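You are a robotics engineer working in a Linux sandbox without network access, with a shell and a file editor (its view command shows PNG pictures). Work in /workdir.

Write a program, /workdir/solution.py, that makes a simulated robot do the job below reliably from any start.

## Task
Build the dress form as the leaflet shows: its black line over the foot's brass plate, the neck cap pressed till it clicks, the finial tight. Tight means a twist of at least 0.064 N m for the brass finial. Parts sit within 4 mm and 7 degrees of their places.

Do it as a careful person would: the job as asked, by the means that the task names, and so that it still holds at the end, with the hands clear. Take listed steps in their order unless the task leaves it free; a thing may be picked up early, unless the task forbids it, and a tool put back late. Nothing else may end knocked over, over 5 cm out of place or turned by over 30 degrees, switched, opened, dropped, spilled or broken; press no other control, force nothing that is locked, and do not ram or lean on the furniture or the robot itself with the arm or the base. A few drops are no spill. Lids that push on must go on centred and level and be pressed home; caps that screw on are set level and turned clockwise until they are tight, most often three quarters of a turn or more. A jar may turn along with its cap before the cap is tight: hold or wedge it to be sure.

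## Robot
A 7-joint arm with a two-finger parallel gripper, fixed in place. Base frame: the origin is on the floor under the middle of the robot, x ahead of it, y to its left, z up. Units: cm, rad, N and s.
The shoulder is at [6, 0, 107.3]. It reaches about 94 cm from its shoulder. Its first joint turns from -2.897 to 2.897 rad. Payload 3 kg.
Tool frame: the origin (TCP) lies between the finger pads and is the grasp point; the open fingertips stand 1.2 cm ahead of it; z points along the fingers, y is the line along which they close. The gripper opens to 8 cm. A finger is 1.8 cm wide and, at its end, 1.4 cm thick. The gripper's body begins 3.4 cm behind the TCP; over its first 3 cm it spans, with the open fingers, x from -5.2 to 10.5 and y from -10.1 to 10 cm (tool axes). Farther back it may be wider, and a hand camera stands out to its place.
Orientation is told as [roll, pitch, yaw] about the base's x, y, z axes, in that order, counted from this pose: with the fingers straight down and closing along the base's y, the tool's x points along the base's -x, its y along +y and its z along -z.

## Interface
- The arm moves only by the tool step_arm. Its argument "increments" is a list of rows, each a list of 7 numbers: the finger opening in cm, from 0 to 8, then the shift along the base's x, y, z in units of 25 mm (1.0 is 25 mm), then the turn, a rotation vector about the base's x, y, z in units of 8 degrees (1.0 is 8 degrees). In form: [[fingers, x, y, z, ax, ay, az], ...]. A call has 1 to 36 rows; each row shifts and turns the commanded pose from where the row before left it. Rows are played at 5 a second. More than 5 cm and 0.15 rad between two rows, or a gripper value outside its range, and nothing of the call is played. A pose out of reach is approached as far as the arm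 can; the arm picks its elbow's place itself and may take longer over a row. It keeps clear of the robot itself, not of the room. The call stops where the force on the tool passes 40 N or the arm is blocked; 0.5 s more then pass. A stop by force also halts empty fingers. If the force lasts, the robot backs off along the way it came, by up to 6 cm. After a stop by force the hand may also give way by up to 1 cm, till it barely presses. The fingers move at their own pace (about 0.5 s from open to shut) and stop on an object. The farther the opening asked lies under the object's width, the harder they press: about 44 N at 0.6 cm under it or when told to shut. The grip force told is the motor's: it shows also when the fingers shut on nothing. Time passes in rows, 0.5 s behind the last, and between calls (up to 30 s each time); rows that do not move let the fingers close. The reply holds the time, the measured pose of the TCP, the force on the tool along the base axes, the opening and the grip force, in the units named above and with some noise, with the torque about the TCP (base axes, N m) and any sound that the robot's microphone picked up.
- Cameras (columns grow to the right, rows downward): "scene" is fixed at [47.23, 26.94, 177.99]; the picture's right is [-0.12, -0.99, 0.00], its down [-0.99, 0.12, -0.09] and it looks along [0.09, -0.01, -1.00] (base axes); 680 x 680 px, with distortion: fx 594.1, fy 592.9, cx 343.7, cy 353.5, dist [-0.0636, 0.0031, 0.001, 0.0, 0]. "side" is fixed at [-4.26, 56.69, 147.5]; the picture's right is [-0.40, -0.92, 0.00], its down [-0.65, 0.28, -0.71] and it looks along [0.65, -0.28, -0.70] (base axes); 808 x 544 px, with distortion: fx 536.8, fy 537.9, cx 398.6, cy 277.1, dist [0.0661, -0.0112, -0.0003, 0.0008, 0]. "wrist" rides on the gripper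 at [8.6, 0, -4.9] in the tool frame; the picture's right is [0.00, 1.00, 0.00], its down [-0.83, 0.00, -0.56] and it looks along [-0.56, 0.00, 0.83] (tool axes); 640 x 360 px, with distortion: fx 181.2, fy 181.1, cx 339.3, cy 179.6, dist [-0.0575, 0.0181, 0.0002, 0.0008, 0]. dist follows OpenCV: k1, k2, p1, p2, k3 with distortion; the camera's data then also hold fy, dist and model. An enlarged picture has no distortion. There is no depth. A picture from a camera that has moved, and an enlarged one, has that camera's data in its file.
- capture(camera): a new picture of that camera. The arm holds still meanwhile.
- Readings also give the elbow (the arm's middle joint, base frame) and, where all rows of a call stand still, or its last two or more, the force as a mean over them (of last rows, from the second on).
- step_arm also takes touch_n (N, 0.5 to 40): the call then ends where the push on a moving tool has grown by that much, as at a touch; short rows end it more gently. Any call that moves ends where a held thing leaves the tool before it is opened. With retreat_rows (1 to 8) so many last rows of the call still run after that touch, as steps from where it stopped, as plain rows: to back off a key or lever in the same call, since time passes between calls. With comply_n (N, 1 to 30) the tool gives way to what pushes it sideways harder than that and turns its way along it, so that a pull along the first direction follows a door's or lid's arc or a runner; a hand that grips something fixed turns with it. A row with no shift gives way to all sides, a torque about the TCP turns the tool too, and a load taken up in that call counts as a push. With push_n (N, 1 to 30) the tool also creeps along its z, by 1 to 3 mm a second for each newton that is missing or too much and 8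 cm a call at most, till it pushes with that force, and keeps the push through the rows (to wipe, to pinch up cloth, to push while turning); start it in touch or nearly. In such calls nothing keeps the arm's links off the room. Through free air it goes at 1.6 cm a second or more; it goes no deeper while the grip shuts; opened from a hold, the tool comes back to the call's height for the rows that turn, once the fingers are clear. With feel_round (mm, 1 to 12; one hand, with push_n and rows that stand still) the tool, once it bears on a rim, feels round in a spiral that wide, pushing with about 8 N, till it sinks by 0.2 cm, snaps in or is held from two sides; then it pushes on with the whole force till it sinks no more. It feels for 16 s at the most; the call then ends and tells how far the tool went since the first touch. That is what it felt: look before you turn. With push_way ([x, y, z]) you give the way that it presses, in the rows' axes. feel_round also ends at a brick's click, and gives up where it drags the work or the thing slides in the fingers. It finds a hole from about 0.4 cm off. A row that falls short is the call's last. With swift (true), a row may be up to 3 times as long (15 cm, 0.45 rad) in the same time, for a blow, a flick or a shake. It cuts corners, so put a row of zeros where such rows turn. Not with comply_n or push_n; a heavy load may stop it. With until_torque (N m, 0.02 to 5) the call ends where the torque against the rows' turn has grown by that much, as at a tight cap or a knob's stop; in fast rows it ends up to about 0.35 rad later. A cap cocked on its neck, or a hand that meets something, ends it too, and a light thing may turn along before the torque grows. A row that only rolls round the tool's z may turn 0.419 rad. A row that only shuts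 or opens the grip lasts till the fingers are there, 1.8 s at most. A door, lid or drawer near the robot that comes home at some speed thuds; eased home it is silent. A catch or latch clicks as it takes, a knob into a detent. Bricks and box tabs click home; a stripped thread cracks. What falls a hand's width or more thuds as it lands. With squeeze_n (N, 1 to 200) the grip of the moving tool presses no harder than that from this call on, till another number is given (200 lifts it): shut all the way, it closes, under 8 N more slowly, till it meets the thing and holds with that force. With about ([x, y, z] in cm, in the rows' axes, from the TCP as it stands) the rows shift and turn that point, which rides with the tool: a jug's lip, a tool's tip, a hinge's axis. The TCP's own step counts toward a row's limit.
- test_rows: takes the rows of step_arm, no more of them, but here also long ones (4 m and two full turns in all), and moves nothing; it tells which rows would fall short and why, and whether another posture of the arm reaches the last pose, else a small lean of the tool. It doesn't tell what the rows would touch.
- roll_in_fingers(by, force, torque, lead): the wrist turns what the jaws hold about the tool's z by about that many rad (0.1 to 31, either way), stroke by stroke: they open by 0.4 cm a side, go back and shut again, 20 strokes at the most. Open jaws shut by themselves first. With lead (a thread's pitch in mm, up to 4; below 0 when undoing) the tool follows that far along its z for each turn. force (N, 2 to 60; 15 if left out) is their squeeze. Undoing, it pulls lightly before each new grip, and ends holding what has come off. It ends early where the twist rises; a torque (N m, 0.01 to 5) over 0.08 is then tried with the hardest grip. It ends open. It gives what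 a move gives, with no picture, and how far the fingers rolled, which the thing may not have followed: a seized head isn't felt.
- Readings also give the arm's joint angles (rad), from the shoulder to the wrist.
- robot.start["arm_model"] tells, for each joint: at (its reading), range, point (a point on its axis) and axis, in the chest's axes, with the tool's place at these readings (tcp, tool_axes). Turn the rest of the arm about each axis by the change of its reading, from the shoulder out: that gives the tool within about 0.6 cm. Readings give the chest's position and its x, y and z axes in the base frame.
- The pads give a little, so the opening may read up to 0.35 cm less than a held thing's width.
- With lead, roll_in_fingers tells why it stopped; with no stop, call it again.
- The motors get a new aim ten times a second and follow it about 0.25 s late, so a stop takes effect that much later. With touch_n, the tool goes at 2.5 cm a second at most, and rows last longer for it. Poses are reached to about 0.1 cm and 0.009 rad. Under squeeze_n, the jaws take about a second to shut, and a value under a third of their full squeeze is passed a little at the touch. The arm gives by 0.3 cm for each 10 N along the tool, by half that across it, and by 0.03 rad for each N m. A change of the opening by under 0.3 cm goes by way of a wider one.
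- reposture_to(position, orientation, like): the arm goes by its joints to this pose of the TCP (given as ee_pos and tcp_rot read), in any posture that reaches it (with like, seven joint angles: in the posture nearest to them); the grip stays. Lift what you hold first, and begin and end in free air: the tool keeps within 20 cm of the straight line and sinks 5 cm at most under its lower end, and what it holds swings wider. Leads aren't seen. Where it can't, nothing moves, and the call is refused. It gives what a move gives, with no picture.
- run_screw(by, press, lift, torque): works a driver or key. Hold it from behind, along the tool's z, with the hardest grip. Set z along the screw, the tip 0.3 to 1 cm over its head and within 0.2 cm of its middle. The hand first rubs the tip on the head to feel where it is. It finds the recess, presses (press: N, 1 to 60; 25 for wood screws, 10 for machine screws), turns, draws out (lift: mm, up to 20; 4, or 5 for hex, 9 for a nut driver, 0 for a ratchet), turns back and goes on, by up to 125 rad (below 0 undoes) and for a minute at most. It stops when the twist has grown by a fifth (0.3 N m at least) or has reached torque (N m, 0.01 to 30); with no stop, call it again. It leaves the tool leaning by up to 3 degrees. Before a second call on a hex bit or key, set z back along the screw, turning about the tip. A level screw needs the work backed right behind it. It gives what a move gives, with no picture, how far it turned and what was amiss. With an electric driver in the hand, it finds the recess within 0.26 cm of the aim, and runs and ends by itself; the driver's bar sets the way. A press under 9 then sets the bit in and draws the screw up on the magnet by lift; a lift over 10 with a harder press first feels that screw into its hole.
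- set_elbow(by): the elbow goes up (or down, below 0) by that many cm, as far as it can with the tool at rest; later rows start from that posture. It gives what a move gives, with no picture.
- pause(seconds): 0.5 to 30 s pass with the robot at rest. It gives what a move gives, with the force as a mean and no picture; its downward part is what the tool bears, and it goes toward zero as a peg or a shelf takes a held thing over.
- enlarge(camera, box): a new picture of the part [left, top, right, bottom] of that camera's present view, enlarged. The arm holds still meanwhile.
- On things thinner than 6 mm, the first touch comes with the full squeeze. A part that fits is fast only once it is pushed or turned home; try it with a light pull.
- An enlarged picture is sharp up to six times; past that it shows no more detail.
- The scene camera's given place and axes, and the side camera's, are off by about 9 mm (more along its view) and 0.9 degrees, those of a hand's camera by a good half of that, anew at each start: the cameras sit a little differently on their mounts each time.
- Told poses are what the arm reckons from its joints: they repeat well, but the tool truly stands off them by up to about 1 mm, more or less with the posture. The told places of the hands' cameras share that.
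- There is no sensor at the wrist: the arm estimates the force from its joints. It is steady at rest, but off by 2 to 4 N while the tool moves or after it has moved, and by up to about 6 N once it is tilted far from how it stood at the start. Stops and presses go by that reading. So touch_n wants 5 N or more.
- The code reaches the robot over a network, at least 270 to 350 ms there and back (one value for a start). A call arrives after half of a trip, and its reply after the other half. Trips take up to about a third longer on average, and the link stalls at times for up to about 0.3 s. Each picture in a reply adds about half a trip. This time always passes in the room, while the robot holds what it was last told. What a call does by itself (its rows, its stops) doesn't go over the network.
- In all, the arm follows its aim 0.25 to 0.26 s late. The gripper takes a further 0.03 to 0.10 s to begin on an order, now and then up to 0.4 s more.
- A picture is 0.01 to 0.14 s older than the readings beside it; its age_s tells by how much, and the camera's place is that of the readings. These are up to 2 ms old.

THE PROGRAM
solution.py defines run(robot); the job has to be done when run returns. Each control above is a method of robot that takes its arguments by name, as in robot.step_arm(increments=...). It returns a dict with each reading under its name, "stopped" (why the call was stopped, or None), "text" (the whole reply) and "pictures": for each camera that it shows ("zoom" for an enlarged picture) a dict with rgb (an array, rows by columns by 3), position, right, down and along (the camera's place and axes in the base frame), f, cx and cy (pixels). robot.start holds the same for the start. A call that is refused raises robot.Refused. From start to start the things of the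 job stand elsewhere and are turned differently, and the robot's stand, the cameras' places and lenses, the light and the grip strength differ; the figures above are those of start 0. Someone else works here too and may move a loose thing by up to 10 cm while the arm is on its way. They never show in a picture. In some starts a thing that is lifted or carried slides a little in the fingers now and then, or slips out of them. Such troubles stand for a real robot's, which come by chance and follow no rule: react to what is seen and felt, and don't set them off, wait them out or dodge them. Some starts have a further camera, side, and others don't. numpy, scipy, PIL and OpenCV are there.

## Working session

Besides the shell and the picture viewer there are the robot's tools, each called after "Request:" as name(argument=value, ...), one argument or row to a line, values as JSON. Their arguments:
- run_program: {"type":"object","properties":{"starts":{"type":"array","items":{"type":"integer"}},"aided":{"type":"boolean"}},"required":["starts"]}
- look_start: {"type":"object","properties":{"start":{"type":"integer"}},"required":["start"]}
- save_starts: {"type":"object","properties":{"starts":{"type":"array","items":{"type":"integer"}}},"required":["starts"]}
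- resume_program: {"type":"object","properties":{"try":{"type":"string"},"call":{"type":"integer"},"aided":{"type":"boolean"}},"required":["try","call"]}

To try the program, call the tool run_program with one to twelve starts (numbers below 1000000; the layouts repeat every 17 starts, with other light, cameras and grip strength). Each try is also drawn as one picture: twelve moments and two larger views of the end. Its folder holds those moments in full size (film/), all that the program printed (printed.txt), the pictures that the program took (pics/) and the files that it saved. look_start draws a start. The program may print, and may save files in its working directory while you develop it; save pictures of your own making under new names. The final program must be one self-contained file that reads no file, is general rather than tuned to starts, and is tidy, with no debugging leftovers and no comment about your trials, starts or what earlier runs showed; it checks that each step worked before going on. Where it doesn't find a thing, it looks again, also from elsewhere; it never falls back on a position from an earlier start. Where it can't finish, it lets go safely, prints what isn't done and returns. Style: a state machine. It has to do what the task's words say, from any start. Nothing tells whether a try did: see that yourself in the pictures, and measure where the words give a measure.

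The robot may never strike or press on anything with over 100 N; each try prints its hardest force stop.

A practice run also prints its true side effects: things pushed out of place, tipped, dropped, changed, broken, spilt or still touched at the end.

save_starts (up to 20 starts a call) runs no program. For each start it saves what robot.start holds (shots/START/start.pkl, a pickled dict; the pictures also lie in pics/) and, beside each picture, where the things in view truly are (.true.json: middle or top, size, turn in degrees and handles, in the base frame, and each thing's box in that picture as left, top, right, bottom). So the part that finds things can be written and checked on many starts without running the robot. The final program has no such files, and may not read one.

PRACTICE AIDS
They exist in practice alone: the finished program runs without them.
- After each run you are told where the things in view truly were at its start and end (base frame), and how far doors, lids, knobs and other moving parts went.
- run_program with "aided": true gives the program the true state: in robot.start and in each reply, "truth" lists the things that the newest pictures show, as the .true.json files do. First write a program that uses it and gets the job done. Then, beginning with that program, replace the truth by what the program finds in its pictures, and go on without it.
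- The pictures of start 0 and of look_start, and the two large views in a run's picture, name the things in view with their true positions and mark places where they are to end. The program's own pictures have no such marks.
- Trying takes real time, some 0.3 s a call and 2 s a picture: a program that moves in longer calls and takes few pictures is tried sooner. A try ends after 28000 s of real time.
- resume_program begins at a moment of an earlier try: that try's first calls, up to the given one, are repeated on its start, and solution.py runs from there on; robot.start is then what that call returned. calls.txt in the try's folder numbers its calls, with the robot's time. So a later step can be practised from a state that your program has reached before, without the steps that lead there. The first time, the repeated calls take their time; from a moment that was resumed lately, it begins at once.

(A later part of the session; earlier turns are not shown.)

```bash
cd /workdir && ls && cat mk.sh && wc -l src/* && cat src/z_dev.py
```

```text
b1.pkl
b2.pkl
bundle.py
core.py
data.py
devlib.py
exp1.py
exp2.py
exp3.py
exp4.py
exp5.py
exp6.py
exp7.py
mk.sh
mont.py
mshots.py
o1.txt
o2.txt
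ov.py
ov2.py
pics
qs.py
rect.py
runs
shapes0.py
shots
solution.py
src
start0
t0.py
t1.py
t10.py
t11.py
t12.py
t13.py
t14.py
t2.py
t3.py
t4.py
t5.py
t6.py
t7.py
t8.py
t9.py
t_b1.py
t_b2.py
t_fit0.py
top_truth.pkl
v
viz.py
worlds.pkl
cd /workdir; cat src/[a-y]_*.py > core.py
if [ "$1" = dev ]; then cat core.py src/z_dev.py > solution.py; fi
if [ "$1" = final ]; then cp core.py solution.py; fi
if [ "$1" = resume ]; then python - "$2" "$3" <<'EOP'
import sys,pickle,base64
st=pickle.load(open('runs/%s/dev.pkl'%sys.argv[1],'rb'))[1]; c=int(sys.argv[2])
open('solution.py','w').write(open('core.py').read()+open('src/z_dev.py').read().replace('#RESUME','_RESUME=(%d,%r)'%(c,base64.b64encode(st[c]).decode())))
EOP
fi
   94 src/a_head.py
  148 src/b_solids.py
  143 src/c_parts.py
  170 src/d_fit.py
  260 src/e_find.py
  237 src/f_plan.py
  145 src/g_hand.py
  449 src/h_states.py
  102 src/z_dev.py
 1748 total

# ================================================================ DEV ONLY
import pickle as _pk, time as _tm, base64 as _b64, os as _os
np.set_printoptions(precision=2, suppress=True, linewidth=200)
_NAMES={'dress form foot':FOOT,'pin cushion':CUSHION,'turned post':POST,'oval plate':PLATE,'hip section':HIP,'waist section':WAIST,'bust section':BUST,'shoulder section':SHOULDER,'neck cap':CAP,'brass finial':FINIAL}
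_ALL=[FOOT,*PARTS,HOLDER,LEAFLET,*BOARDS,POST_IN_HOLDER]
_D=dict(calls=0,truth={},clock=0,log=[],views=[],states={})
_RESUME=None; _LIMIT=4000
#RESUME
def _log(*a):
    _D['log'].append(' '.join(str(x) for x in a))
class _Robot:
    def __init__(s,r): s.r=r; s.start=r.start; s.Refused=r.Refused
    def __getattr__(s,n):
        def f(**kw):
            rep=getattr(s.r,n)(**kw); _D['calls']+=1; _D['clock']=rep.get('clock',_D['clock']); _D['reply']=rep
            for t in rep.get('truth') or []:
                if t['name'] in _NAMES: _D['truth'][_NAMES[t['name']]]=t
            opts={k:v for k,v in kw.items() if k not in('increments','box','camera','push_way','position','orientation','like')}
            if n!='enlarge' and n!='capture' and (opts or rep.get('stopped') or rep.get('heard')):
                extra=[l for l in rep['text'].split('\n') if not l.startswith(('clock','ee_pos','tcp_rot','contact','wrist_t','opening','gripper','joint','elbow','chest','mean','truth'))]
                _log('     #%d'%_D['calls'],n,opts,rep['ee_pos'],'F',rep['contact_force'],'open',rep['opening'],' | '.join(extra)[:300])
            if 'joint angles' in rep: _D['q']=rep['joint angles']; _D.setdefault('qs',[]).append((_D['calls'],rep['ee_pos'],rep['tcp_rot'],rep['joint angles'],rep['elbow'],rep['text']))
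            return rep
        return f
def _err(thing,frame):
    t=_D['truth'].get(thing)
    if t is None: return ''
    c=apply(frame,(thing.shape.low+thing.shape.high)/2)
    y=wrap(thing.turns*(yaw_of(frame)-t['yaw']*DEG))/max(thing.turns,1)/DEG
    return 'err %s yaw %.1f tilt %.1f/%s'%(c-t['centre'],y,tilt_of(frame)/DEG,t['tilt'])
def _keep(tag,thing,frame,view):
    ok,jpg=cv2.imencode('.jpg',view.rgb[:,:,::-1],[1,93])
    _D['views'].append(dict(tag=tag,call=_D['calls'],thing=_ALL.index(thing),frame=frame,jpg=jpg,f=view.f,centre=view.centre,camera=view.camera,tool=view.tool,
        covers=[([i for i,t in enumerate(_ALL) if t.shape is sh] or [(b.low,b.high) for b in sh.solids],fr) for sh,fr in view.covers],truth=_D['truth'].get(thing)))
_recognise=recognise
def recognise(thing,rough,views,reach):
    t=_tm.process_time(); s,f=_recognise(thing,rough,views,reach)
    _log('   recognise',thing.name,'%.2f'%s,support(thing.shape,f,views),'moved',(f-rough)[:3,3],_err(thing,f),'cpu %.1f'%(_tm.process_time()-t)); _keep('rec',thing,f,views[0]); return s,f
_rightway=rightway
def rightway(thing,frame,views):
    f,m=_rightway(thing,frame,views); _log('   rightway %.2f'%m,_err(thing,f)); return f,m
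_in_hand=in_hand
def in_hand(thing,expected,view):
    s,h=_in_hand(thing,expected,view); d=h@inverse(expected)
    _log('   in_hand %.2f'%s,'shift',apply(h,thing.shape.middle)-apply(expected,thing.shape.middle),'turn',turn_vector(d[:3,:3])/DEG,_err(thing,view.tool@h)); _keep('hand',thing,view.tool@h,view); return s,h
_calibrate=calibrate
def calibrate(shape,frame,views,told,mount):
    f,m=_calibrate(shape,frame,views,told,mount); e=inverse(told)@m
    _log('   calib',e[:3,3],turn_vector(e[:3,:3])/DEG,support(shape,f,views),_err(FOOT,f)); _keep('cal',FOOT,f,views[-1]); return f,m
_fit=fit
def fit(shape,frame,views,slack,error,pivot=None):
    f=_fit(shape,frame,views,slack,error,pivot)
    import sys
    who=sys._getframe(1).f_code.co_name
    if who in('grasp','seat','turned_in_form'):
        thing=[t for t in _ALL if t.shape is shape][0]
        _log('   fit',who,thing.name,support(shape,f,views),'moved',(f-frame)[:3,3],'%.1f'%(wrap(yaw_of(f)-yaw_of(frame))/DEG),_err(thing,f))
        for v in views: _keep(who,thing,f,v)
    return f
_creep=Hand.creep
def _c(self,goal,way=EZ):
    a=(self.tool-goal)[:3,3]; r=_creep(self,goal,way); _log('   creep from',a,'to',(self.tool-goal)[:3,3],'turn',turn_vector(self.tool[:3,:3]@goal[:3,:3].T)/DEG); return r
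Hand.creep=_c
_locate=Overview.locate
def _l(self,things):
    r=_locate(self,things)
    for t in things: _log('   located',t.name,*(() if t not in r else (r[t][:3,3],'tilt %.0f'%(tilt_of(r[t])/DEG),_err(POST if t is POST_IN_HOLDER else t,r[t]))))
    cv2.imwrite('overview_%d.jpg'%_D['calls'],self.view.rgb[:,:,::-1])
    return r
Overview.locate=_l
class _P(_pk.Pickler):
    def persistent_id(s,o): return _ALL.index(o) if isinstance(o,Thing) else None
class _U(_pk.Unpickler):
    def persistent_load(s,i): return _ALL[i]
def _dump(b,state):
    import io; f=io.BytesIO()
    d={k:v for k,v in vars(b).items() if k not in('robot','hand','arm','map','grip')}
    _P(f).dump((state.name,d,{k:v for k,v in vars(b.hand).items() if k not in('robot','lens','arm')},vars(b.hand.arm),vars(b.map),b.grip and vars(b.grip))); return f.getvalue()
def run(robot):
    import io,traceback,builtins
    robot=_Robot(robot); global print
    def print(*a): builtins.print(*a); _log('PRINT',*a)
    if _RESUME:
        name,d,h,a,m,g=_U(io.BytesIO(_b64.b64decode(_RESUME[1]))).load()
        b=Builder.__new__(Builder); vars(b).update(d); b.robot=robot; b.hand=Hand(robot); vars(b.hand).update(h); vars(b.hand.arm).update(a); b.map=Map(); vars(b.map).update(m)
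        b.grip=g and Grip(g['tool'],g['width'],g['cost']); state=State[name]; _D['calls']=_RESUME[0]+1
    else: b,state=Builder(robot),State.START
    t0=_tm.time()
    try:
        while state is not State.END and _D['calls']<_LIMIT:
            _D['states'][_D['calls']]=_dump(b,state)
            q=np.array(_D.get('q',[0]*7)); dq=q-b.hand.arm.solve([b.hand.tool])[0][0]
            _log('== #%d t=%.0f real %.0f'%(_D['calls'],_D['clock'],_tm.time()-t0),state.name,b.part.name,'staging' if b.staging else '','j3 %.2f dq %.2f'%(q[2],np.abs(dq).max()),
                 'grip pitch %.0f cost %.1f'%(np.arcsin(b.grip.tool[2,0])/DEG,b.grip.cost) if state is State.GRASP else '')
            state=b.step(state)
    except Exception: print(traceback.format_exc())
    if _D['truth'] and FOOT in _D['truth']:
        F=_D['truth'][FOOT]
        _log('TRUE yaws',[(t.name[:4],round(wrap(t.turns*(v['yaw']-F['yaw'])*DEG)/t.turns/DEG)) for t,v in _D['truth'].items() if t.turns])
    open('log.txt','w').write('\n'.join(_D['log'])); _pk.dump((_D['views'],_D['states'],_D.get('qs')),open('dev.pkl','wb'))
    print('real %.0f s, clock %.0f, calls %d'%(_tm.time()-t0,_D['clock'],_D['calls']))
```

```bash
cd /workdir && cat src/h_states.py
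```

```text
# ---------------------------------------------------------------- the state machine

State = enum.Enum("State", "START SEEK CALIBRATE CHOOSE INSPECT PLAN GRASP CARRY PUT_ASIDE SEAT REFIND PRESS SCREW "
                           "VERIFY STRAIGHTEN RECOVER GIVE_UP FINISH END")


class Builder:
    """Has a method for each state, which does that step, checks it and gives the next state."""
    PATIENCE = 12
    TIGHT = 0.1

    def __init__(self, robot):
        self.robot, self.hand, self.map = robot, Hand(robot), Map()
        scene = robot.start["pictures"]["scene"]
        self.middle = View(scene).ground([scene["cx"], scene["cy"]], TABLE)
        self.built, self.awkward, self.fastened, self.straight = [], [], set(), False
        self.part, self.grip, self.goal, self.holding, self.staging = FOOT, None, None, False, False
        self.last_place, self.searches, self.false_finds = self.middle, 0, []
        self.visits = collections.Counter()

    def step(self, state):
        self.visits[state, self.part] += 1
        if self.visits[state, self.part] > self.PATIENCE:
            return State.GIVE_UP
        try:
            return getattr(self, state.name.lower())()
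        except (Setback, self.robot.Refused) as trouble:
            print(f"{self.part.name}, {state.name.lower()}: {trouble}")
            return {State.GIVE_UP: State.FINISH, State.FINISH: State.END}.get(state, State.RECOVER)

    # ---- going about and looking

    def room(self, *without):
        return Room(self.hand.arm, self.map.places(*without))

    def load(self):
        return apply(inverse(self.grip.tool), self.part.shape.cloud) if self.holding else None

    def travel(self, goal):
        load = self.load()
        way = self.room().route(cleared(self.hand.tool, load), cleared(goal, load), max(self.hand.opening, self.hand.asked), load)
        if way is None:
            raise Setback("no clear way")
        self.hand.cruise(way)
        if not np.allclose(way[-1], goal):
            self.hand.move([goal])

    def go_high(self, azimuth, radius, pitch=0.0):
        self.travel(pose(around_root(azimuth, radius, OVER_ALL), tool_rot(azimuth, pitch)))

    def view_of(self, thing, frame, margin):
        view = self.hand.look(apply(frame, thing.shape.cloud), margin)
        view.covers += [(other.shape, place) for other, place in self.map.places(thing, LEAFLET, *BOARDS).items()
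                        if flat_distance(place[:3, 3], frame[:3, 3]) < 25]
        if self.holding and thing is not self.part:
            view.covers.append((self.part.shape, view.tool @ inverse(self.grip.tool)))
        return view

    def go_to_see(self, thing, frame, earlier, distance):
        """Goes where the camera sees the thing well, from a side that differs from the earlier views'."""
        middle = apply(frame, thing.shape.middle)
        sights = [unit(middle - view.eye) for view in earlier]
        line_seen = thing.line is None or any(abs(sight @ frame[:3, 1]) > 0.4 for sight in sights)

        def cost(viewpoint):
            tool, sight = viewpoint
            sameness = sum(max(70 * DEG - abs(wrap(np.arctan2(*sight[:2]) - np.arctan2(*old[:2]))), 0) for old in sights)
            way = np.linalg.norm((tool - self.hand.tool)[:3, 3]) / 30 + abs(yaw_and_lean(tool)[0] - yaw_and_lean(self.hand.tool)[0]) / 4
            edge_on = 0 if line_seen else max(0.55 - abs(sight @ frame[:3, 1]), 0)
            return 4 * sameness + way + 8 * edge_on + 4 * abs(sight[2] + 0.72) + np.linalg.norm(tool[:3, 3] - middle) / 10

        if not self.holding:
            self.hand.asked = 8.0
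        for more in (0, 10, 20):
            viewpoints = self.room(thing).viewpoints(middle, distance + more, self.load())
            if viewpoints:
                return self.travel(min(viewpoints, key=cost)[0])
        raise Setback(f"no place from which to see the {thing.name}")

    def examine(self, thing, reach):
        """Measures the thing, within reach of its place on the map, from two sides or more. Tells whether it is there."""
        frame, views = self.map[thing], []
        for count in range(1, 5):
            self.go_to_see(thing, frame, views, 11 if reach < 5 else 24)
            views.append(self.view_of(thing, frame, reach + 0.5))
            score, found = recognise(thing, frame, views[::-1], reach)
            sure = score > CONVINCING - 0.05 * (count - 2)
            if score > PLAUSIBLE:
                frame, reach = found, 1.0
                if thing.line is not None:
                    frame, margin = rightway(thing, frame, views)
                    sure &= margin > 0.8
            if count > 1 and (sure or score < PLAUSIBLE):
                break
        if sure:
            self.map.measure(thing, frame)
        return sure

    def look_in_hand(self):
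        if self.hand.opening < self.grip.width / 3:
            raise Setback("it has left the fingers")
        view = self.view_of(self.part, self.hand.tool @ inverse(self.grip.tool), 1.0)
        score, held = in_hand(self.part, inverse(self.grip.tool), view)
        if score < PLAUSIBLE:
            raise Setback("it does not show in the fingers")
        self.grip.tool = inverse(held)

    def overview(self):
        """An overview from a place that the present search has not used yet, and whether the scene camera took it."""
        count, self.searches = self.searches % 8, self.searches + 1
        azimuth = azimuth_of(self.middle)
        if count in (0, 2):
            self.go_high(min(azimuth + (count - 1) * 90 * DEG, 150 * DEG), 35)
            tiles = [self.robot.enlarge(camera="scene", box=[left, top, left + 236, top + 236])["pictures"]["zoom"]
                     for left, top in itertools.product((0, 222, 444), repeat=2)]
            return Overview(tiles, self.middle, 64, told_camera(tiles[0])), True
        spot = self.last_place if count == 1 else around_root(azimuth + (0, -22, 22, -40, 40)[count - 3] * DEG, 64, TABLE)
        self.hand.asked = 8.0
        self.go_high(azimuth_of(spot), np.clip(flat_distance(spot, ARM_ROOT) - 6, 35, 62), 12 * DEG)
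        tiles = [self.hand.enlarge([left, top, left + 160, top + 90]) for left, top in itertools.product((190, 330), (60, 135, 210))]
        return Overview([picture for picture, _ in tiles], spot, 30, tiles[0][1] @ self.hand.mount), False

    # ---- where parts are to go

    def misturn(self, part):
        """How far a keyed part is turned from the foot's front."""
        return wrap(part.turns * (yaw_of(self.map[part]) - yaw_of(self.map[FOOT]))) / max(part.turns, 1)

    def base(self):
        return [thing for thing in self.built if thing is not CUSHION][-1]

    def next_part(self):
        return next((part for part in PARTS if part not in self.built), None)

    def seats(self, part):
        """The part's poses on the form as it stands."""
        base = self.base()
        yaw = yaw_of(self.map[FOOT]) + self.misturn(base) - np.clip(self.misturn(base), -DEG, DEG)
        axis = apply(self.map[base], (0, 0, base.shape.high[2] - 1))
        spot = [axis[0], axis[1], self.map[base][2, 3] + part.seat - base.seat]
        return [upright(spot, yaw + spin) for spin in np.linspace(0, 2 * np.pi, part.turns or 24, endpoint=False)]

    def sits(self, part):
        offset = inverse(self.seats(part)[0]) @ self.map[part]
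        turned = abs(self.misturn(part) - self.misturn(self.base())) if part.turns else 0
        return (np.hypot(*offset[:2, 3]) < 0.28 and abs(offset[2, 3]) < PROUD.get(part, 0) + 0.25
                and tilt_of(offset) < 7 * DEG and turned < 10 * DEG)

    def spare_places(self, part):
        """Upright poses at the roomiest handy spots of the boards."""
        others, foot = self.room(part, *BOARDS).tree, self.map[FOOT][:3, 3]

        def merit(spot):
            radius = flat_distance(spot, ARM_ROOT)
            return min(others.query(spot + 5 * EZ)[0], 14) + min(flat_distance(spot, foot), 24) / 2 - abs(radius - 58) / 4 - max(radius - 68, 0)

        ticks = np.linspace(-1, 1, 9) * (12 - part.shape.high[0])
        spots = [apply(self.map[board], (x, y, 0)) * [1, 1, 0] + (TABLE + BOARD_TOP) * EZ
                 for board in BOARDS if board in self.map for x in ticks for y in ticks]
        spots = sorted((spot for spot in spots if others.query(spot + 2 * EZ)[0] > part.shape.high[0] + 2), key=merit)
        if not spots:
            raise Setback("no free spot on the boards")
        return [upright(spot, yaw * DEG) for spot in spots[-2:] for yaw in range(0, 360, 30)]

    def hemmed_in(self):
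        """The parts that will be hard to fetch when their turn comes."""
        places, result = self.map.places(), []
        for part in PARTS:
            frame = places.pop(part, None)
            if part is not POST and frame is not None and best_grip(Room(self.hand.arm, places), part, frame, self.seats(part))[0] > 3:
                result.append(part)
            places[part] = self.seats(part)[0]
        return result

    # ---- the fingers

    def release(self):
        self.hand.open(self.grip.opening)
        if self.holding:
            self.map.measured[self.part] = self.hand.tool @ inverse(self.grip.tool)
        self.holding = False
        self.hand.move([backed_off(self.hand.tool)], 1.5)

    def reach_round(self, part, height):
        """Brings the open fingers straight down round a part on top of the form; gives that pose."""
        spot = apply(self.map[part], (0, 0, height))
        tool = pose(spot, tool_rot(azimuth_of(spot) + WRIST_MIDDLE))
        self.grip = Grip(inverse(self.map[part]) @ tool, HOLDS[part][0].widths[0], 0)
        self.hand.asked = self.grip.opening
        self.travel(backed_off(tool))
        self.hand.close_in(tool)
        return tool

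    def clasp(self):
        self.hand.shut(12 if self.part is CUSHION else 40)
        if not -0.5 - 0.5 * (self.part is CUSHION) < self.hand.opening - self.grip.width < 0.3:
            raise Setback("the fingers did not shut on it rightly")

    # ---- the states

    def start(self):
        self.hand.move([pose(around_root(azimuth_of(self.hand.tool[:3, 3]), 38, 112), self.hand.tool[:3, :3])])
        return State.SEEK

    def seek(self):
        """Takes one overview and looks in it for the part, and for all else that is not where the map has it."""
        overview, from_scene = self.overview()
        register = self.map.seen if from_scene else self.map.measured
        if from_scene:
            register.update(overview.leaflet() if LEAFLET not in self.map else {})
            register.update({board: frame for board, frame in overview.boards().items() if board not in self.map})
        missing = [thing for thing in [FOOT, *PARTS] if thing not in self.map]
        for thing, frame in [*self.map.places(*BOARDS).items(), *((self.part, frame) for frame in self.false_finds)]:
            frame = self.map.as_seen(frame) if from_scene else frame
            if from_scene and thing in PARTS and thing not in [self.part, *self.built] and not overview.shows(thing, frame):
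                missing.append(thing)
            else:
                overview.cross_out(thing.shape, frame)
        found = overview.locate([POST_IN_HOLDER if thing is POST and HOLDER not in self.map else thing
                                 for thing in missing if from_scene or thing is self.part])
        if POST_IN_HOLDER in found:
            found[POST] = found[HOLDER] = found.pop(POST_IN_HOLDER)
        for thing, frame in found.items():
            self.map.forget(thing)
            register[thing] = frame
        if self.part not in self.map or (LEAFLET not in self.map and self.searches < 3):
            return State.SEEK
        return State.CALIBRATE if self.part is FOOT else State.INSPECT

    def calibrate(self):
        """Measures the foot from all round, which also tells how the wrist camera truly sits."""
        hand, frame = self.hand, self.map[FOOT]
        self.go_high(azimuth_of(frame[:3, 3]), max(flat_distance(frame[:3, 3], ARM_ROOT) - 20, 35))
        views = [self.view_of(FOOT, frame, 5)]
        score, frame = recognise(FOOT, frame, views, 5)
        if score < PLAUSIBLE:
            self.map.forget(FOOT)
            raise Setback("it is not where it was seen")
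        for distance in (24, 11, 11, 22, 11, 11):
            self.map.measure(FOOT, frame)
            self.go_to_see(FOOT, frame, views[1:], distance)
            views.append(self.view_of(FOOT, frame, 2))
            frame = upright(frame[:3, 3] * [1, 1, 0] + TABLE * EZ, plate_side(frame, views))
            frame, hand.mount = calibrate(FOOT.shape, frame, views, hand.told_mount, hand.mount)
        if support(FOOT.shape, frame, views).min() < PLAUSIBLE:
            hand.mount = hand.told_mount
            raise Setback("its views do not agree")
        self.map.measure(FOOT, frame)
        self.built, self.searches = [FOOT], 0
        self.awkward = self.hemmed_in()
        return State.CHOOSE

    def choose(self):
        if not self.built:
            self.part = FOOT
            return State.CALIBRATE if FOOT in self.map else State.SEEK
        if self.next_part() is None:
            return State.VERIFY
        self.staging = bool(self.awkward)
        self.part = self.awkward[0] if self.staging else self.next_part()
        return State.INSPECT if self.part in self.map else State.SEEK

    def inspect(self):
        """Measures the part, and goes on by where it is: still to be fetched, to be fastened, or in its place."""
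        part, frame = self.part, self.map[self.part]
        if not self.examine(part, 2.5):
            self.map.forget(part)
            if self.searches:
                self.false_finds.append(frame)
            else:
                self.last_place = frame[:3, 3]
            raise Setback("it is not where it was thought to be")
        self.searches, self.false_finds = 0, []
        if part is not self.next_part() or not self.sits(part):
            return State.PLAN
        proud = self.map[part][2, 3] - self.seats(part)[0][2, 3]
        if part in PROUD and (part not in self.fastened or proud > 0.25):
            return State.PRESS if part is CAP else State.SCREW
        self.built.append(part)
        return State.CHOOSE

    def plan(self):
        """Chooses a grip that takes the part to its seat, or else to a spot where it can be gripped anew."""
        part, room = self.part, self.room(self.part)
        options = [] if self.staging else [(*best_grip(room, part, self.map[part], self.seats(part)), False)]
        if part is not POST and (self.staging or options[0][0] > 4):
            cost, grip = best_grip(room, part, self.map[part], self.spare_places(part))
            options.append((cost + 2, grip, True))
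        _, self.grip, self.staging = min(options, key=lambda option: option[0])
        if self.grip is not None:
            return State.GRASP
        if part in self.awkward:
            self.awkward.remove(part)
        else:
            neighbours = [other for other in PARTS if other in self.map and other not in [part, POST, *self.built]]
            self.awkward = sorted(neighbours, key=lambda other: flat_distance(self.map[other][:3, 3], self.map[part][:3, 3]))[:1]
        return State.CHOOSE

    def grasp(self):
        hand, part, grip, frame = self.hand, self.part, self.grip, self.map[self.part]
        hand.asked = grip.opening
        self.travel(backed_off(frame @ grip.tool))
        view = self.view_of(part, frame, 1.0)
        frame = fit(part.shape, frame, [view], [0.05, 0.05, 0.03, 0.01, 0.01, 0.02], 0.15)
        if support(part.shape, frame, [view])[0] < PLAUSIBLE:
            raise Setback("it is no longer where it was measured")
        tool = frame @ grip.tool
        hand.move([backed_off(tool, 3.0)])
        if hand.creep(tool, -tool[:3, 2]) and np.linalg.norm((hand.tool - tool)[:3, 3]) > 0.3:
            raise Setback("the fingers met something")
        self.clasp()
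        self.holding = True
        self.map.forget(part)
        hand.move([shifted(hand.tool, (ENTRY[part] + 1.5) * EZ)], 0.8)
        return State.CARRY

    def carry(self):
        self.look_in_hand()
        goals = self.spare_places(self.part) if self.staging else self.seats(self.part)
        cost, self.goal = best_release(self.room(), self.grip, goals)
        if cost == np.inf:
            self.staging = True
            raise Setback("it cannot be let go there in this grip")
        self.travel(arrival(self.goal @ self.grip.tool))
        return State.PUT_ASIDE if self.staging else State.SEAT

    def put_aside(self):
        self.look_in_hand()
        tool = self.goal @ self.grip.tool
        self.hand.move([shifted(tool, 4 * EZ), shifted(tool, 1.0 * EZ)], 1.5)
        if not self.hand.creep(shifted(tool, -1.2 * EZ)):
            raise Setback("the board was not felt")
        self.release()
        self.awkward = [part for part in self.awkward if part is not self.part]
        return State.CHOOSE

    def seat(self):
        hand, part, base = self.hand, self.part, self.base()
        self.look_in_hand()
        view = self.view_of(base, self.map[base], 1.0)
        frame = fit(base.shape, self.map[base], [view], [0.15, 0.15, 0.01, 0.003, 0.003, 0.02], 0.2)
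        if support(base.shape, frame, [view])[0] < PLAUSIBLE:
            return State.REFIND
        self.map.measured[base] = frame
        self.goal = min(self.seats(part), key=lambda seat: angle_between(seat, self.goal))
        tool = self.goal @ self.grip.tool
        resting, hover = shifted(tool, PROUD.get(part, 0) * EZ), shifted(tool, (ENTRY[part] + 0.35) * EZ)
        hand.move([shifted(hover, 2.5 * EZ)])
        hand.close_in(hover)
        hand.creep(shifted(resting, -0.5 * EZ))
        if hand.tool[2, 3] > resting[2, 3] + 0.17 and hand.opening > self.grip.width / 3:
            hand.press(10, feel_round=4)
        if hand.tool[2, 3] > resting[2, 3] + 0.17 or hand.opening < self.grip.width / 3:
            raise Setback("it did not go onto its seat")
        self.release()
        return State.INSPECT

    def refind(self):
        """The form's top is not where it was measured: the form has been moved, or has lost that part."""
        base, before = self.base(), self.map[self.base()]
        if self.examine(base, 11) and abs((self.map[base] - before)[2, 3]) < 0.5:
            spin = wrap(base.turns * (yaw_of(self.map[base]) - yaw_of(before))) / max(base.turns, 1)
            twist = np.r_[(self.map[base] - before)[:2, 3], 0, 0, 0, spin if abs(spin) > 6 * DEG else 0]
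            self.map.measured.update({thing: twisted(self.map[thing], twist, before[:3, 3]) for thing in self.built if thing is not base})
        elif base is FOOT:
            raise Setback("the foot is not to be seen")
        else:
            self.built.remove(base)
            self.staging = True
        return State.CARRY

    def press(self):
        self.reach_round(CAP, 1.4)
        self.clasp()
        self.hand.clicked = False
        for force in (24, 30):
            if not self.hand.clicked:
                self.hand.press(force)
        if self.hand.clicked or self.visits[State.PRESS, CAP] > 1:
            self.fastened.add(CAP)
        self.release()
        return State.INSPECT

    def screw(self):
        tool = self.reach_round(FINIAL, 1.7)
        for _ in range(8):
            tight = self.hand.screw(8, self.TIGHT)
            tool[2, 3] = self.hand.tool[2, 3]
            if tight:
                self.fastened.add(FINIAL)
                break
            self.hand.move([tool])
        self.release()
        return State.INSPECT

    def verify(self):
        """Measures how far each oval part of the finished form is turned from the brass plate."""
        views, keyed = [], [SHOULDER, BUST, WAIST, HIP, PLATE]
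        for _ in range(2):
            self.go_to_see(BUST, self.map[BUST], views, 20)
            views.append(self.hand.look(np.concatenate([apply(self.map[part], part.shape.cloud) for part in keyed]), 0.5))
        for part in keyed:
            self.map.measured[part] = turned_in_form(part, self.map.places(), views)
        self.straight = max(abs(self.misturn(part)) for part in keyed) < 4 * DEG
        return State.FINISH if self.straight else State.STRAIGHTEN

    def straighten(self):
        """Tightening winds up the play of all joints; dying swings of the cap leave each near its middle."""
        self.reach_round(CAP, 1.5)
        self.clasp()
        start, misturn = self.hand.tool, self.misturn(SHOULDER)
        for swing in (13, -10, 7, -4.5, 2, 0):
            self.hand.move([pose(start[:3, 3], turn((swing * DEG - misturn) * EZ) @ start[:3, :3])])
        self.release()
        return State.VERIFY

    def recover(self):
        """Gets the hand clear, and goes on with the part if it is still held, or else from the start of its step."""
        if self.holding and self.hand.opening > self.grip.width / 3:
            self.hand.move([shifted(self.hand.tool, 3 * EZ)], 1.0)
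            return State.CARRY
        if self.holding:
            self.holding, self.last_place = False, self.hand.tool[:3, 3]
        self.hand.open(max(self.hand.opening, self.grip.opening if self.grip else 0))
        self.hand.move([backed_off(self.hand.tool)], 1.5)
        return State.CHOOSE

    def give_up(self):
        undone = [f"the {part.name}" for part in PARTS if part not in self.built]
        print("Not done:", ", ".join(undone + ["the black line over the brass plate"]))
        if self.holding:
            self.goal = best_release(self.room(), self.grip, self.spare_places(self.part))[1]
            self.travel(arrival(self.goal @ self.grip.tool))
            self.hand.creep(shifted(self.goal @ self.grip.tool, -3 * EZ))
            self.release()
        return State.FINISH

    def finish(self):
        self.go_high(azimuth_of(self.hand.tool[:3, 3]), 35)
        if self.straight:
            print("The dress form is built.")
        return State.END


def run(robot):
    builder, state = Builder(robot), State.START
    while state is not State.END:
        state = builder.step(state)
```

```bash
cd /workdir && cat src/g_hand.py src/a_head.py
```

```text
# ---------------------------------------------------------------- the hand

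class Setback(Exception):
    """A step did not work out."""


class Hand:
    """The gripper on its arm, with the wrist camera."""

    def __init__(self, robot):
        self.robot, self.arm, self.asked, self.clicked = robot, Arm(robot.start), 8.0, False
        self.note(robot.start)
        self.lens = robot.capture(camera="wrist")["pictures"]["wrist"]
        self.mount = self.told_mount = inverse(self.tool) @ told_camera(self.lens)

    def note(self, reply):
        """Takes in a reply's readings and tells why its call was stopped, if it was."""
        self.tool = pose(reply["ee_pos"], Rotation.from_euler("xyz", reply["tcp_rot"]).as_matrix() @ DOWN)
        self.opening, self.joints = reply["opening"], np.array(reply["joint angles"])
        self.clicked |= any(sound in str(reply.get("heard")) for sound in ("snap", "click"))
        return reply["stopped"]

    def play(self, tools, rest=0, **options):
        """Goes through the poses, then rests for some rows. Tells why it was stopped, if it was."""
        steps = [np.r_[(b - a)[:3, 3] / 2.5, turn_vector(b[:3, :3] @ a[:3, :3].T) / (8 * DEG)]
                 for a, b in zip([self.tool] + tools, tools)] + [np.zeros(6)] * rest
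        rows = [[float(self.asked), *step.tolist()] for step in steps]
        for first in range(0, len(rows), 36):
            stopped = self.note(self.robot.step_arm(increments=rows[first:first + 36], **options))
            if stopped:
                return stopped
        return None

    def go(self, tools):
        """Goes through the poses, and makes up for what it then lacks of the last."""
        for _ in range(3):
            stopped = self.play(tools, rest=1)
            if stopped:
                raise Setback(f"the arm was stopped: {stopped}")
            if not tools or (np.linalg.norm((self.tool - tools[-1])[:3, 3]) < 0.5 and angle_between(self.tool, tools[-1]) < 0.04):
                return
            tools = between(self.tool, tools[-1], 1.5)
        raise Setback("the arm fell short")

    def move(self, stops, step=3.0):
        self.go(through([self.tool] + stops, step))

    def cruise(self, stops):
        """Goes a long way through free air in legs; after each, an elbow that has strayed is set upright again."""
        tools = through([self.tool] + stops)
        for first in range(0, len(tools), 15):
            self.go(tools[first:first + 15])
            upright_joints = self.arm.solve([self.tool])[0][0]
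            if np.abs(self.joints - upright_joints).max() > 0.25:
                angles = Rotation.from_matrix(self.tool[:3, :3] @ DOWN).as_euler("xyz")
                if self.note(self.robot.reposture_to(position=self.tool[:3, 3].tolist(), orientation=angles.tolist(),
                                                     like=upright_joints.tolist())):
                    raise Setback("the arm was stopped while it set its elbow")

    def close_in(self, goal, way=EZ):
        """Comes to a pose from one side in shrinking steps, each of which corrects the one before."""
        for length in (1.2, 0.5, 0.2, 0):
            self.move([shifted(goal, length * way)], 1.5)

    def creep(self, goal, way=EZ):
        """Goes slowly along a straight line that ends at the goal. Tells whether it touched something before."""
        lengths = np.arange(0, (self.tool - goal)[:3, 3] @ way - 0.1, 0.25)[::-1]
        return bool(self.play([shifted(goal, length * way) for length in lengths], touch_n=6))

    def open(self, width):
        self.asked = width
        self.play([], rest=3)

    def shut(self, force):
        self.asked = 0.0
        self.play([], rest=6, squeeze_n=force)

    def press(self, force, **options):
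        self.play([], rest=10, push_n=force, push_way=[0, 0, -1], **options)

    def screw(self, angle, torque):
        """Rolls what is between the fingers clockwise. Tells whether the twist rose to the torque."""
        stopped = self.note(self.robot.roll_in_fingers(by=angle, force=15, torque=torque, lead=1.0))
        self.asked = self.opening
        return "torque" in str(stopped)

    def enlarge(self, box):
        picture = self.robot.enlarge(camera="wrist", box=[int(side) for side in box])["pictures"]["zoom"]
        return picture, told_camera(picture) @ inverse(self.told_mount)

    def look(self, points, margin):
        """An enlarged view of these points and a margin round them."""
        local = apply(inverse(self.tool @ self.mount), points)
        depth = np.maximum(local[:, 2:], 3)
        square = ((local[:, :2] / depth) ** 2).sum(axis=1, keepdims=True).clip(max=3)
        (k1, k2), f, size = self.lens["dist"][:2], self.lens["f"], np.array(self.lens["rgb"].shape[1::-1])
        pixels = [self.lens["cx"], self.lens["cy"]] + f * local[:, :2] / depth * (1 + k1 * square + k2 * square ** 2)
        low, high = (np.clip(end, 0, size) for end in (pixels.min(axis=0), pixels.max(axis=0)))
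        half = np.maximum((high - low) / 2 + f * margin / depth.mean(), size / 12)
        picture, tool = self.enlarge([*np.maximum((low + high) / 2 - half, 0), *np.minimum((low + high) / 2 + half, size)])
        view = View(picture, tool @ self.mount, tool)
        view.covers.append((Shape([Block(*block) for block in finger_blocks(self.opening, 0.9)]), tool))
        return view


class Map:
    """Where things are: as measured closely, or as the scene camera saw them, set right by those seen both ways."""

    def __init__(self):
        self.seen, self.measured, self.pairs = {}, {}, {}

    def __contains__(self, thing):
        return thing in self.measured or thing in self.seen

    def __getitem__(self, thing):
        return self.measured[thing] if thing in self.measured else shifted(self.seen[thing], self.error(self.seen[thing]))

    def places(self, *without):
        return {thing: self[thing] for thing in {**self.seen, **self.measured} if thing not in without}

    def error(self, frame):
        """What the scene camera is off by at this pose, by the shift, turn and scale that fit the pairs best."""
        if not self.pairs:
            return np.zeros(3)
        seen, measured = np.transpose(list(self.pairs.values()))
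        spread, errors = seen - seen.mean(), measured - seen
        slope = spread.conj() @ errors / (spread.conj() @ spread + 400)
        error = errors.mean() + slope * (complex(*frame[:2, 3]) - seen.mean())
        return np.array([error.real, error.imag, 0])

    def as_seen(self, frame):
        return shifted(frame, -self.error(frame))

    def measure(self, thing, frame):
        if thing in self.seen and (not self.pairs or flat_distance(self[thing][:3, 3], frame[:3, 3]) < 1.5):
            self.pairs[thing] = [complex(*apply(place, thing.shape.middle)[:2]) for place in (self.seen[thing], frame)]
        else:
            self.seen.pop(thing, None)
        self.measured[thing] = frame

    def forget(self, thing):
        self.seen.pop(thing, None)
        self.measured.pop(thing, None)

"""Builds the dress form.

Every part is found by fitting its shape to the edges in camera pictures: roughly in the scene camera,
then closely in the wrist camera. A state machine fetches the parts in the leaflet's order, seats them,
tightens the finial and turns the form back so that its black line stands over the brass plate.
Lengths are in cm, angles in rad, poses are 4 x 4 matrices in the base frame.
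"""
import collections
import enum
import itertools

import cv2
import numpy as np
from scipy.spatial import ConvexHull, cKDTree
from scipy.spatial.transform import Rotation

DEG = np.pi / 180
EX, EY, EZ = np.eye(3)
ARM_ROOT = np.array([6.0, 0.0, 107.3])


# ---------------------------------------------------------------- poses

def unit(v):
    return v / np.maximum(np.linalg.norm(v, axis=-1, keepdims=True), 1e-12)


def wrap(angle):
    return (angle + np.pi) % (2 * np.pi) - np.pi


def turn(vector):
    return cv2.Rodrigues(np.asarray(vector, float))[0]


def turn_vector(rot):
    return Rotation.from_matrix(rot).as_rotvec()


def pose(position=(0, 0, 0), rot=np.eye(3)):
    result = np.eye(4)
    result[:3, :3], result[:3, 3] = rot, position
    return result


def upright(position, yaw=0.0):
    return pose(position, turn(yaw * EZ))


def inverse(frame):
    return pose(-frame[:3, :3].T @ frame[:3, 3], frame[:3, :3].T)


def apply(frame, points):
    return np.asarray(points, float) @ frame[:3, :3].T + frame[:3, 3]


def shifted(frame, shift):
    return pose(frame[:3, 3] + shift, frame[:3, :3])


def twisted(frame, twist, centre):
    """The frame turned by twist[3:] about a point, then shifted by twist[:3]."""
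    rot = turn(twist[3:])
    return pose(centre + rot @ (frame[:3, 3] - centre) + twist[:3], rot @ frame[:3, :3])


def yaw_of(frame):
    return np.arctan2(frame[1, 0] - frame[0, 1], frame[0, 0] + frame[1, 1])


def tilt_of(frame):
    return np.arccos(np.clip(frame[2, 2], -1, 1))


def angle_between(a, b):
    return np.linalg.norm(turn_vector(a[:3, :3] @ b[:3, :3].T))


def heading(angle):
    return np.array([np.cos(angle), np.sin(angle), 0.0])


def azimuth_of(point):
    return np.arctan2(point[1] - ARM_ROOT[1], point[0] - ARM_ROOT[0])


def around_root(azimuth, radius, height):
    return ARM_ROOT * [1, 1, 0] + radius * heading(azimuth) + height * EZ


def flat_distance(a, b):
    return np.hypot(a[0] - b[0], a[1] - b[1])
```

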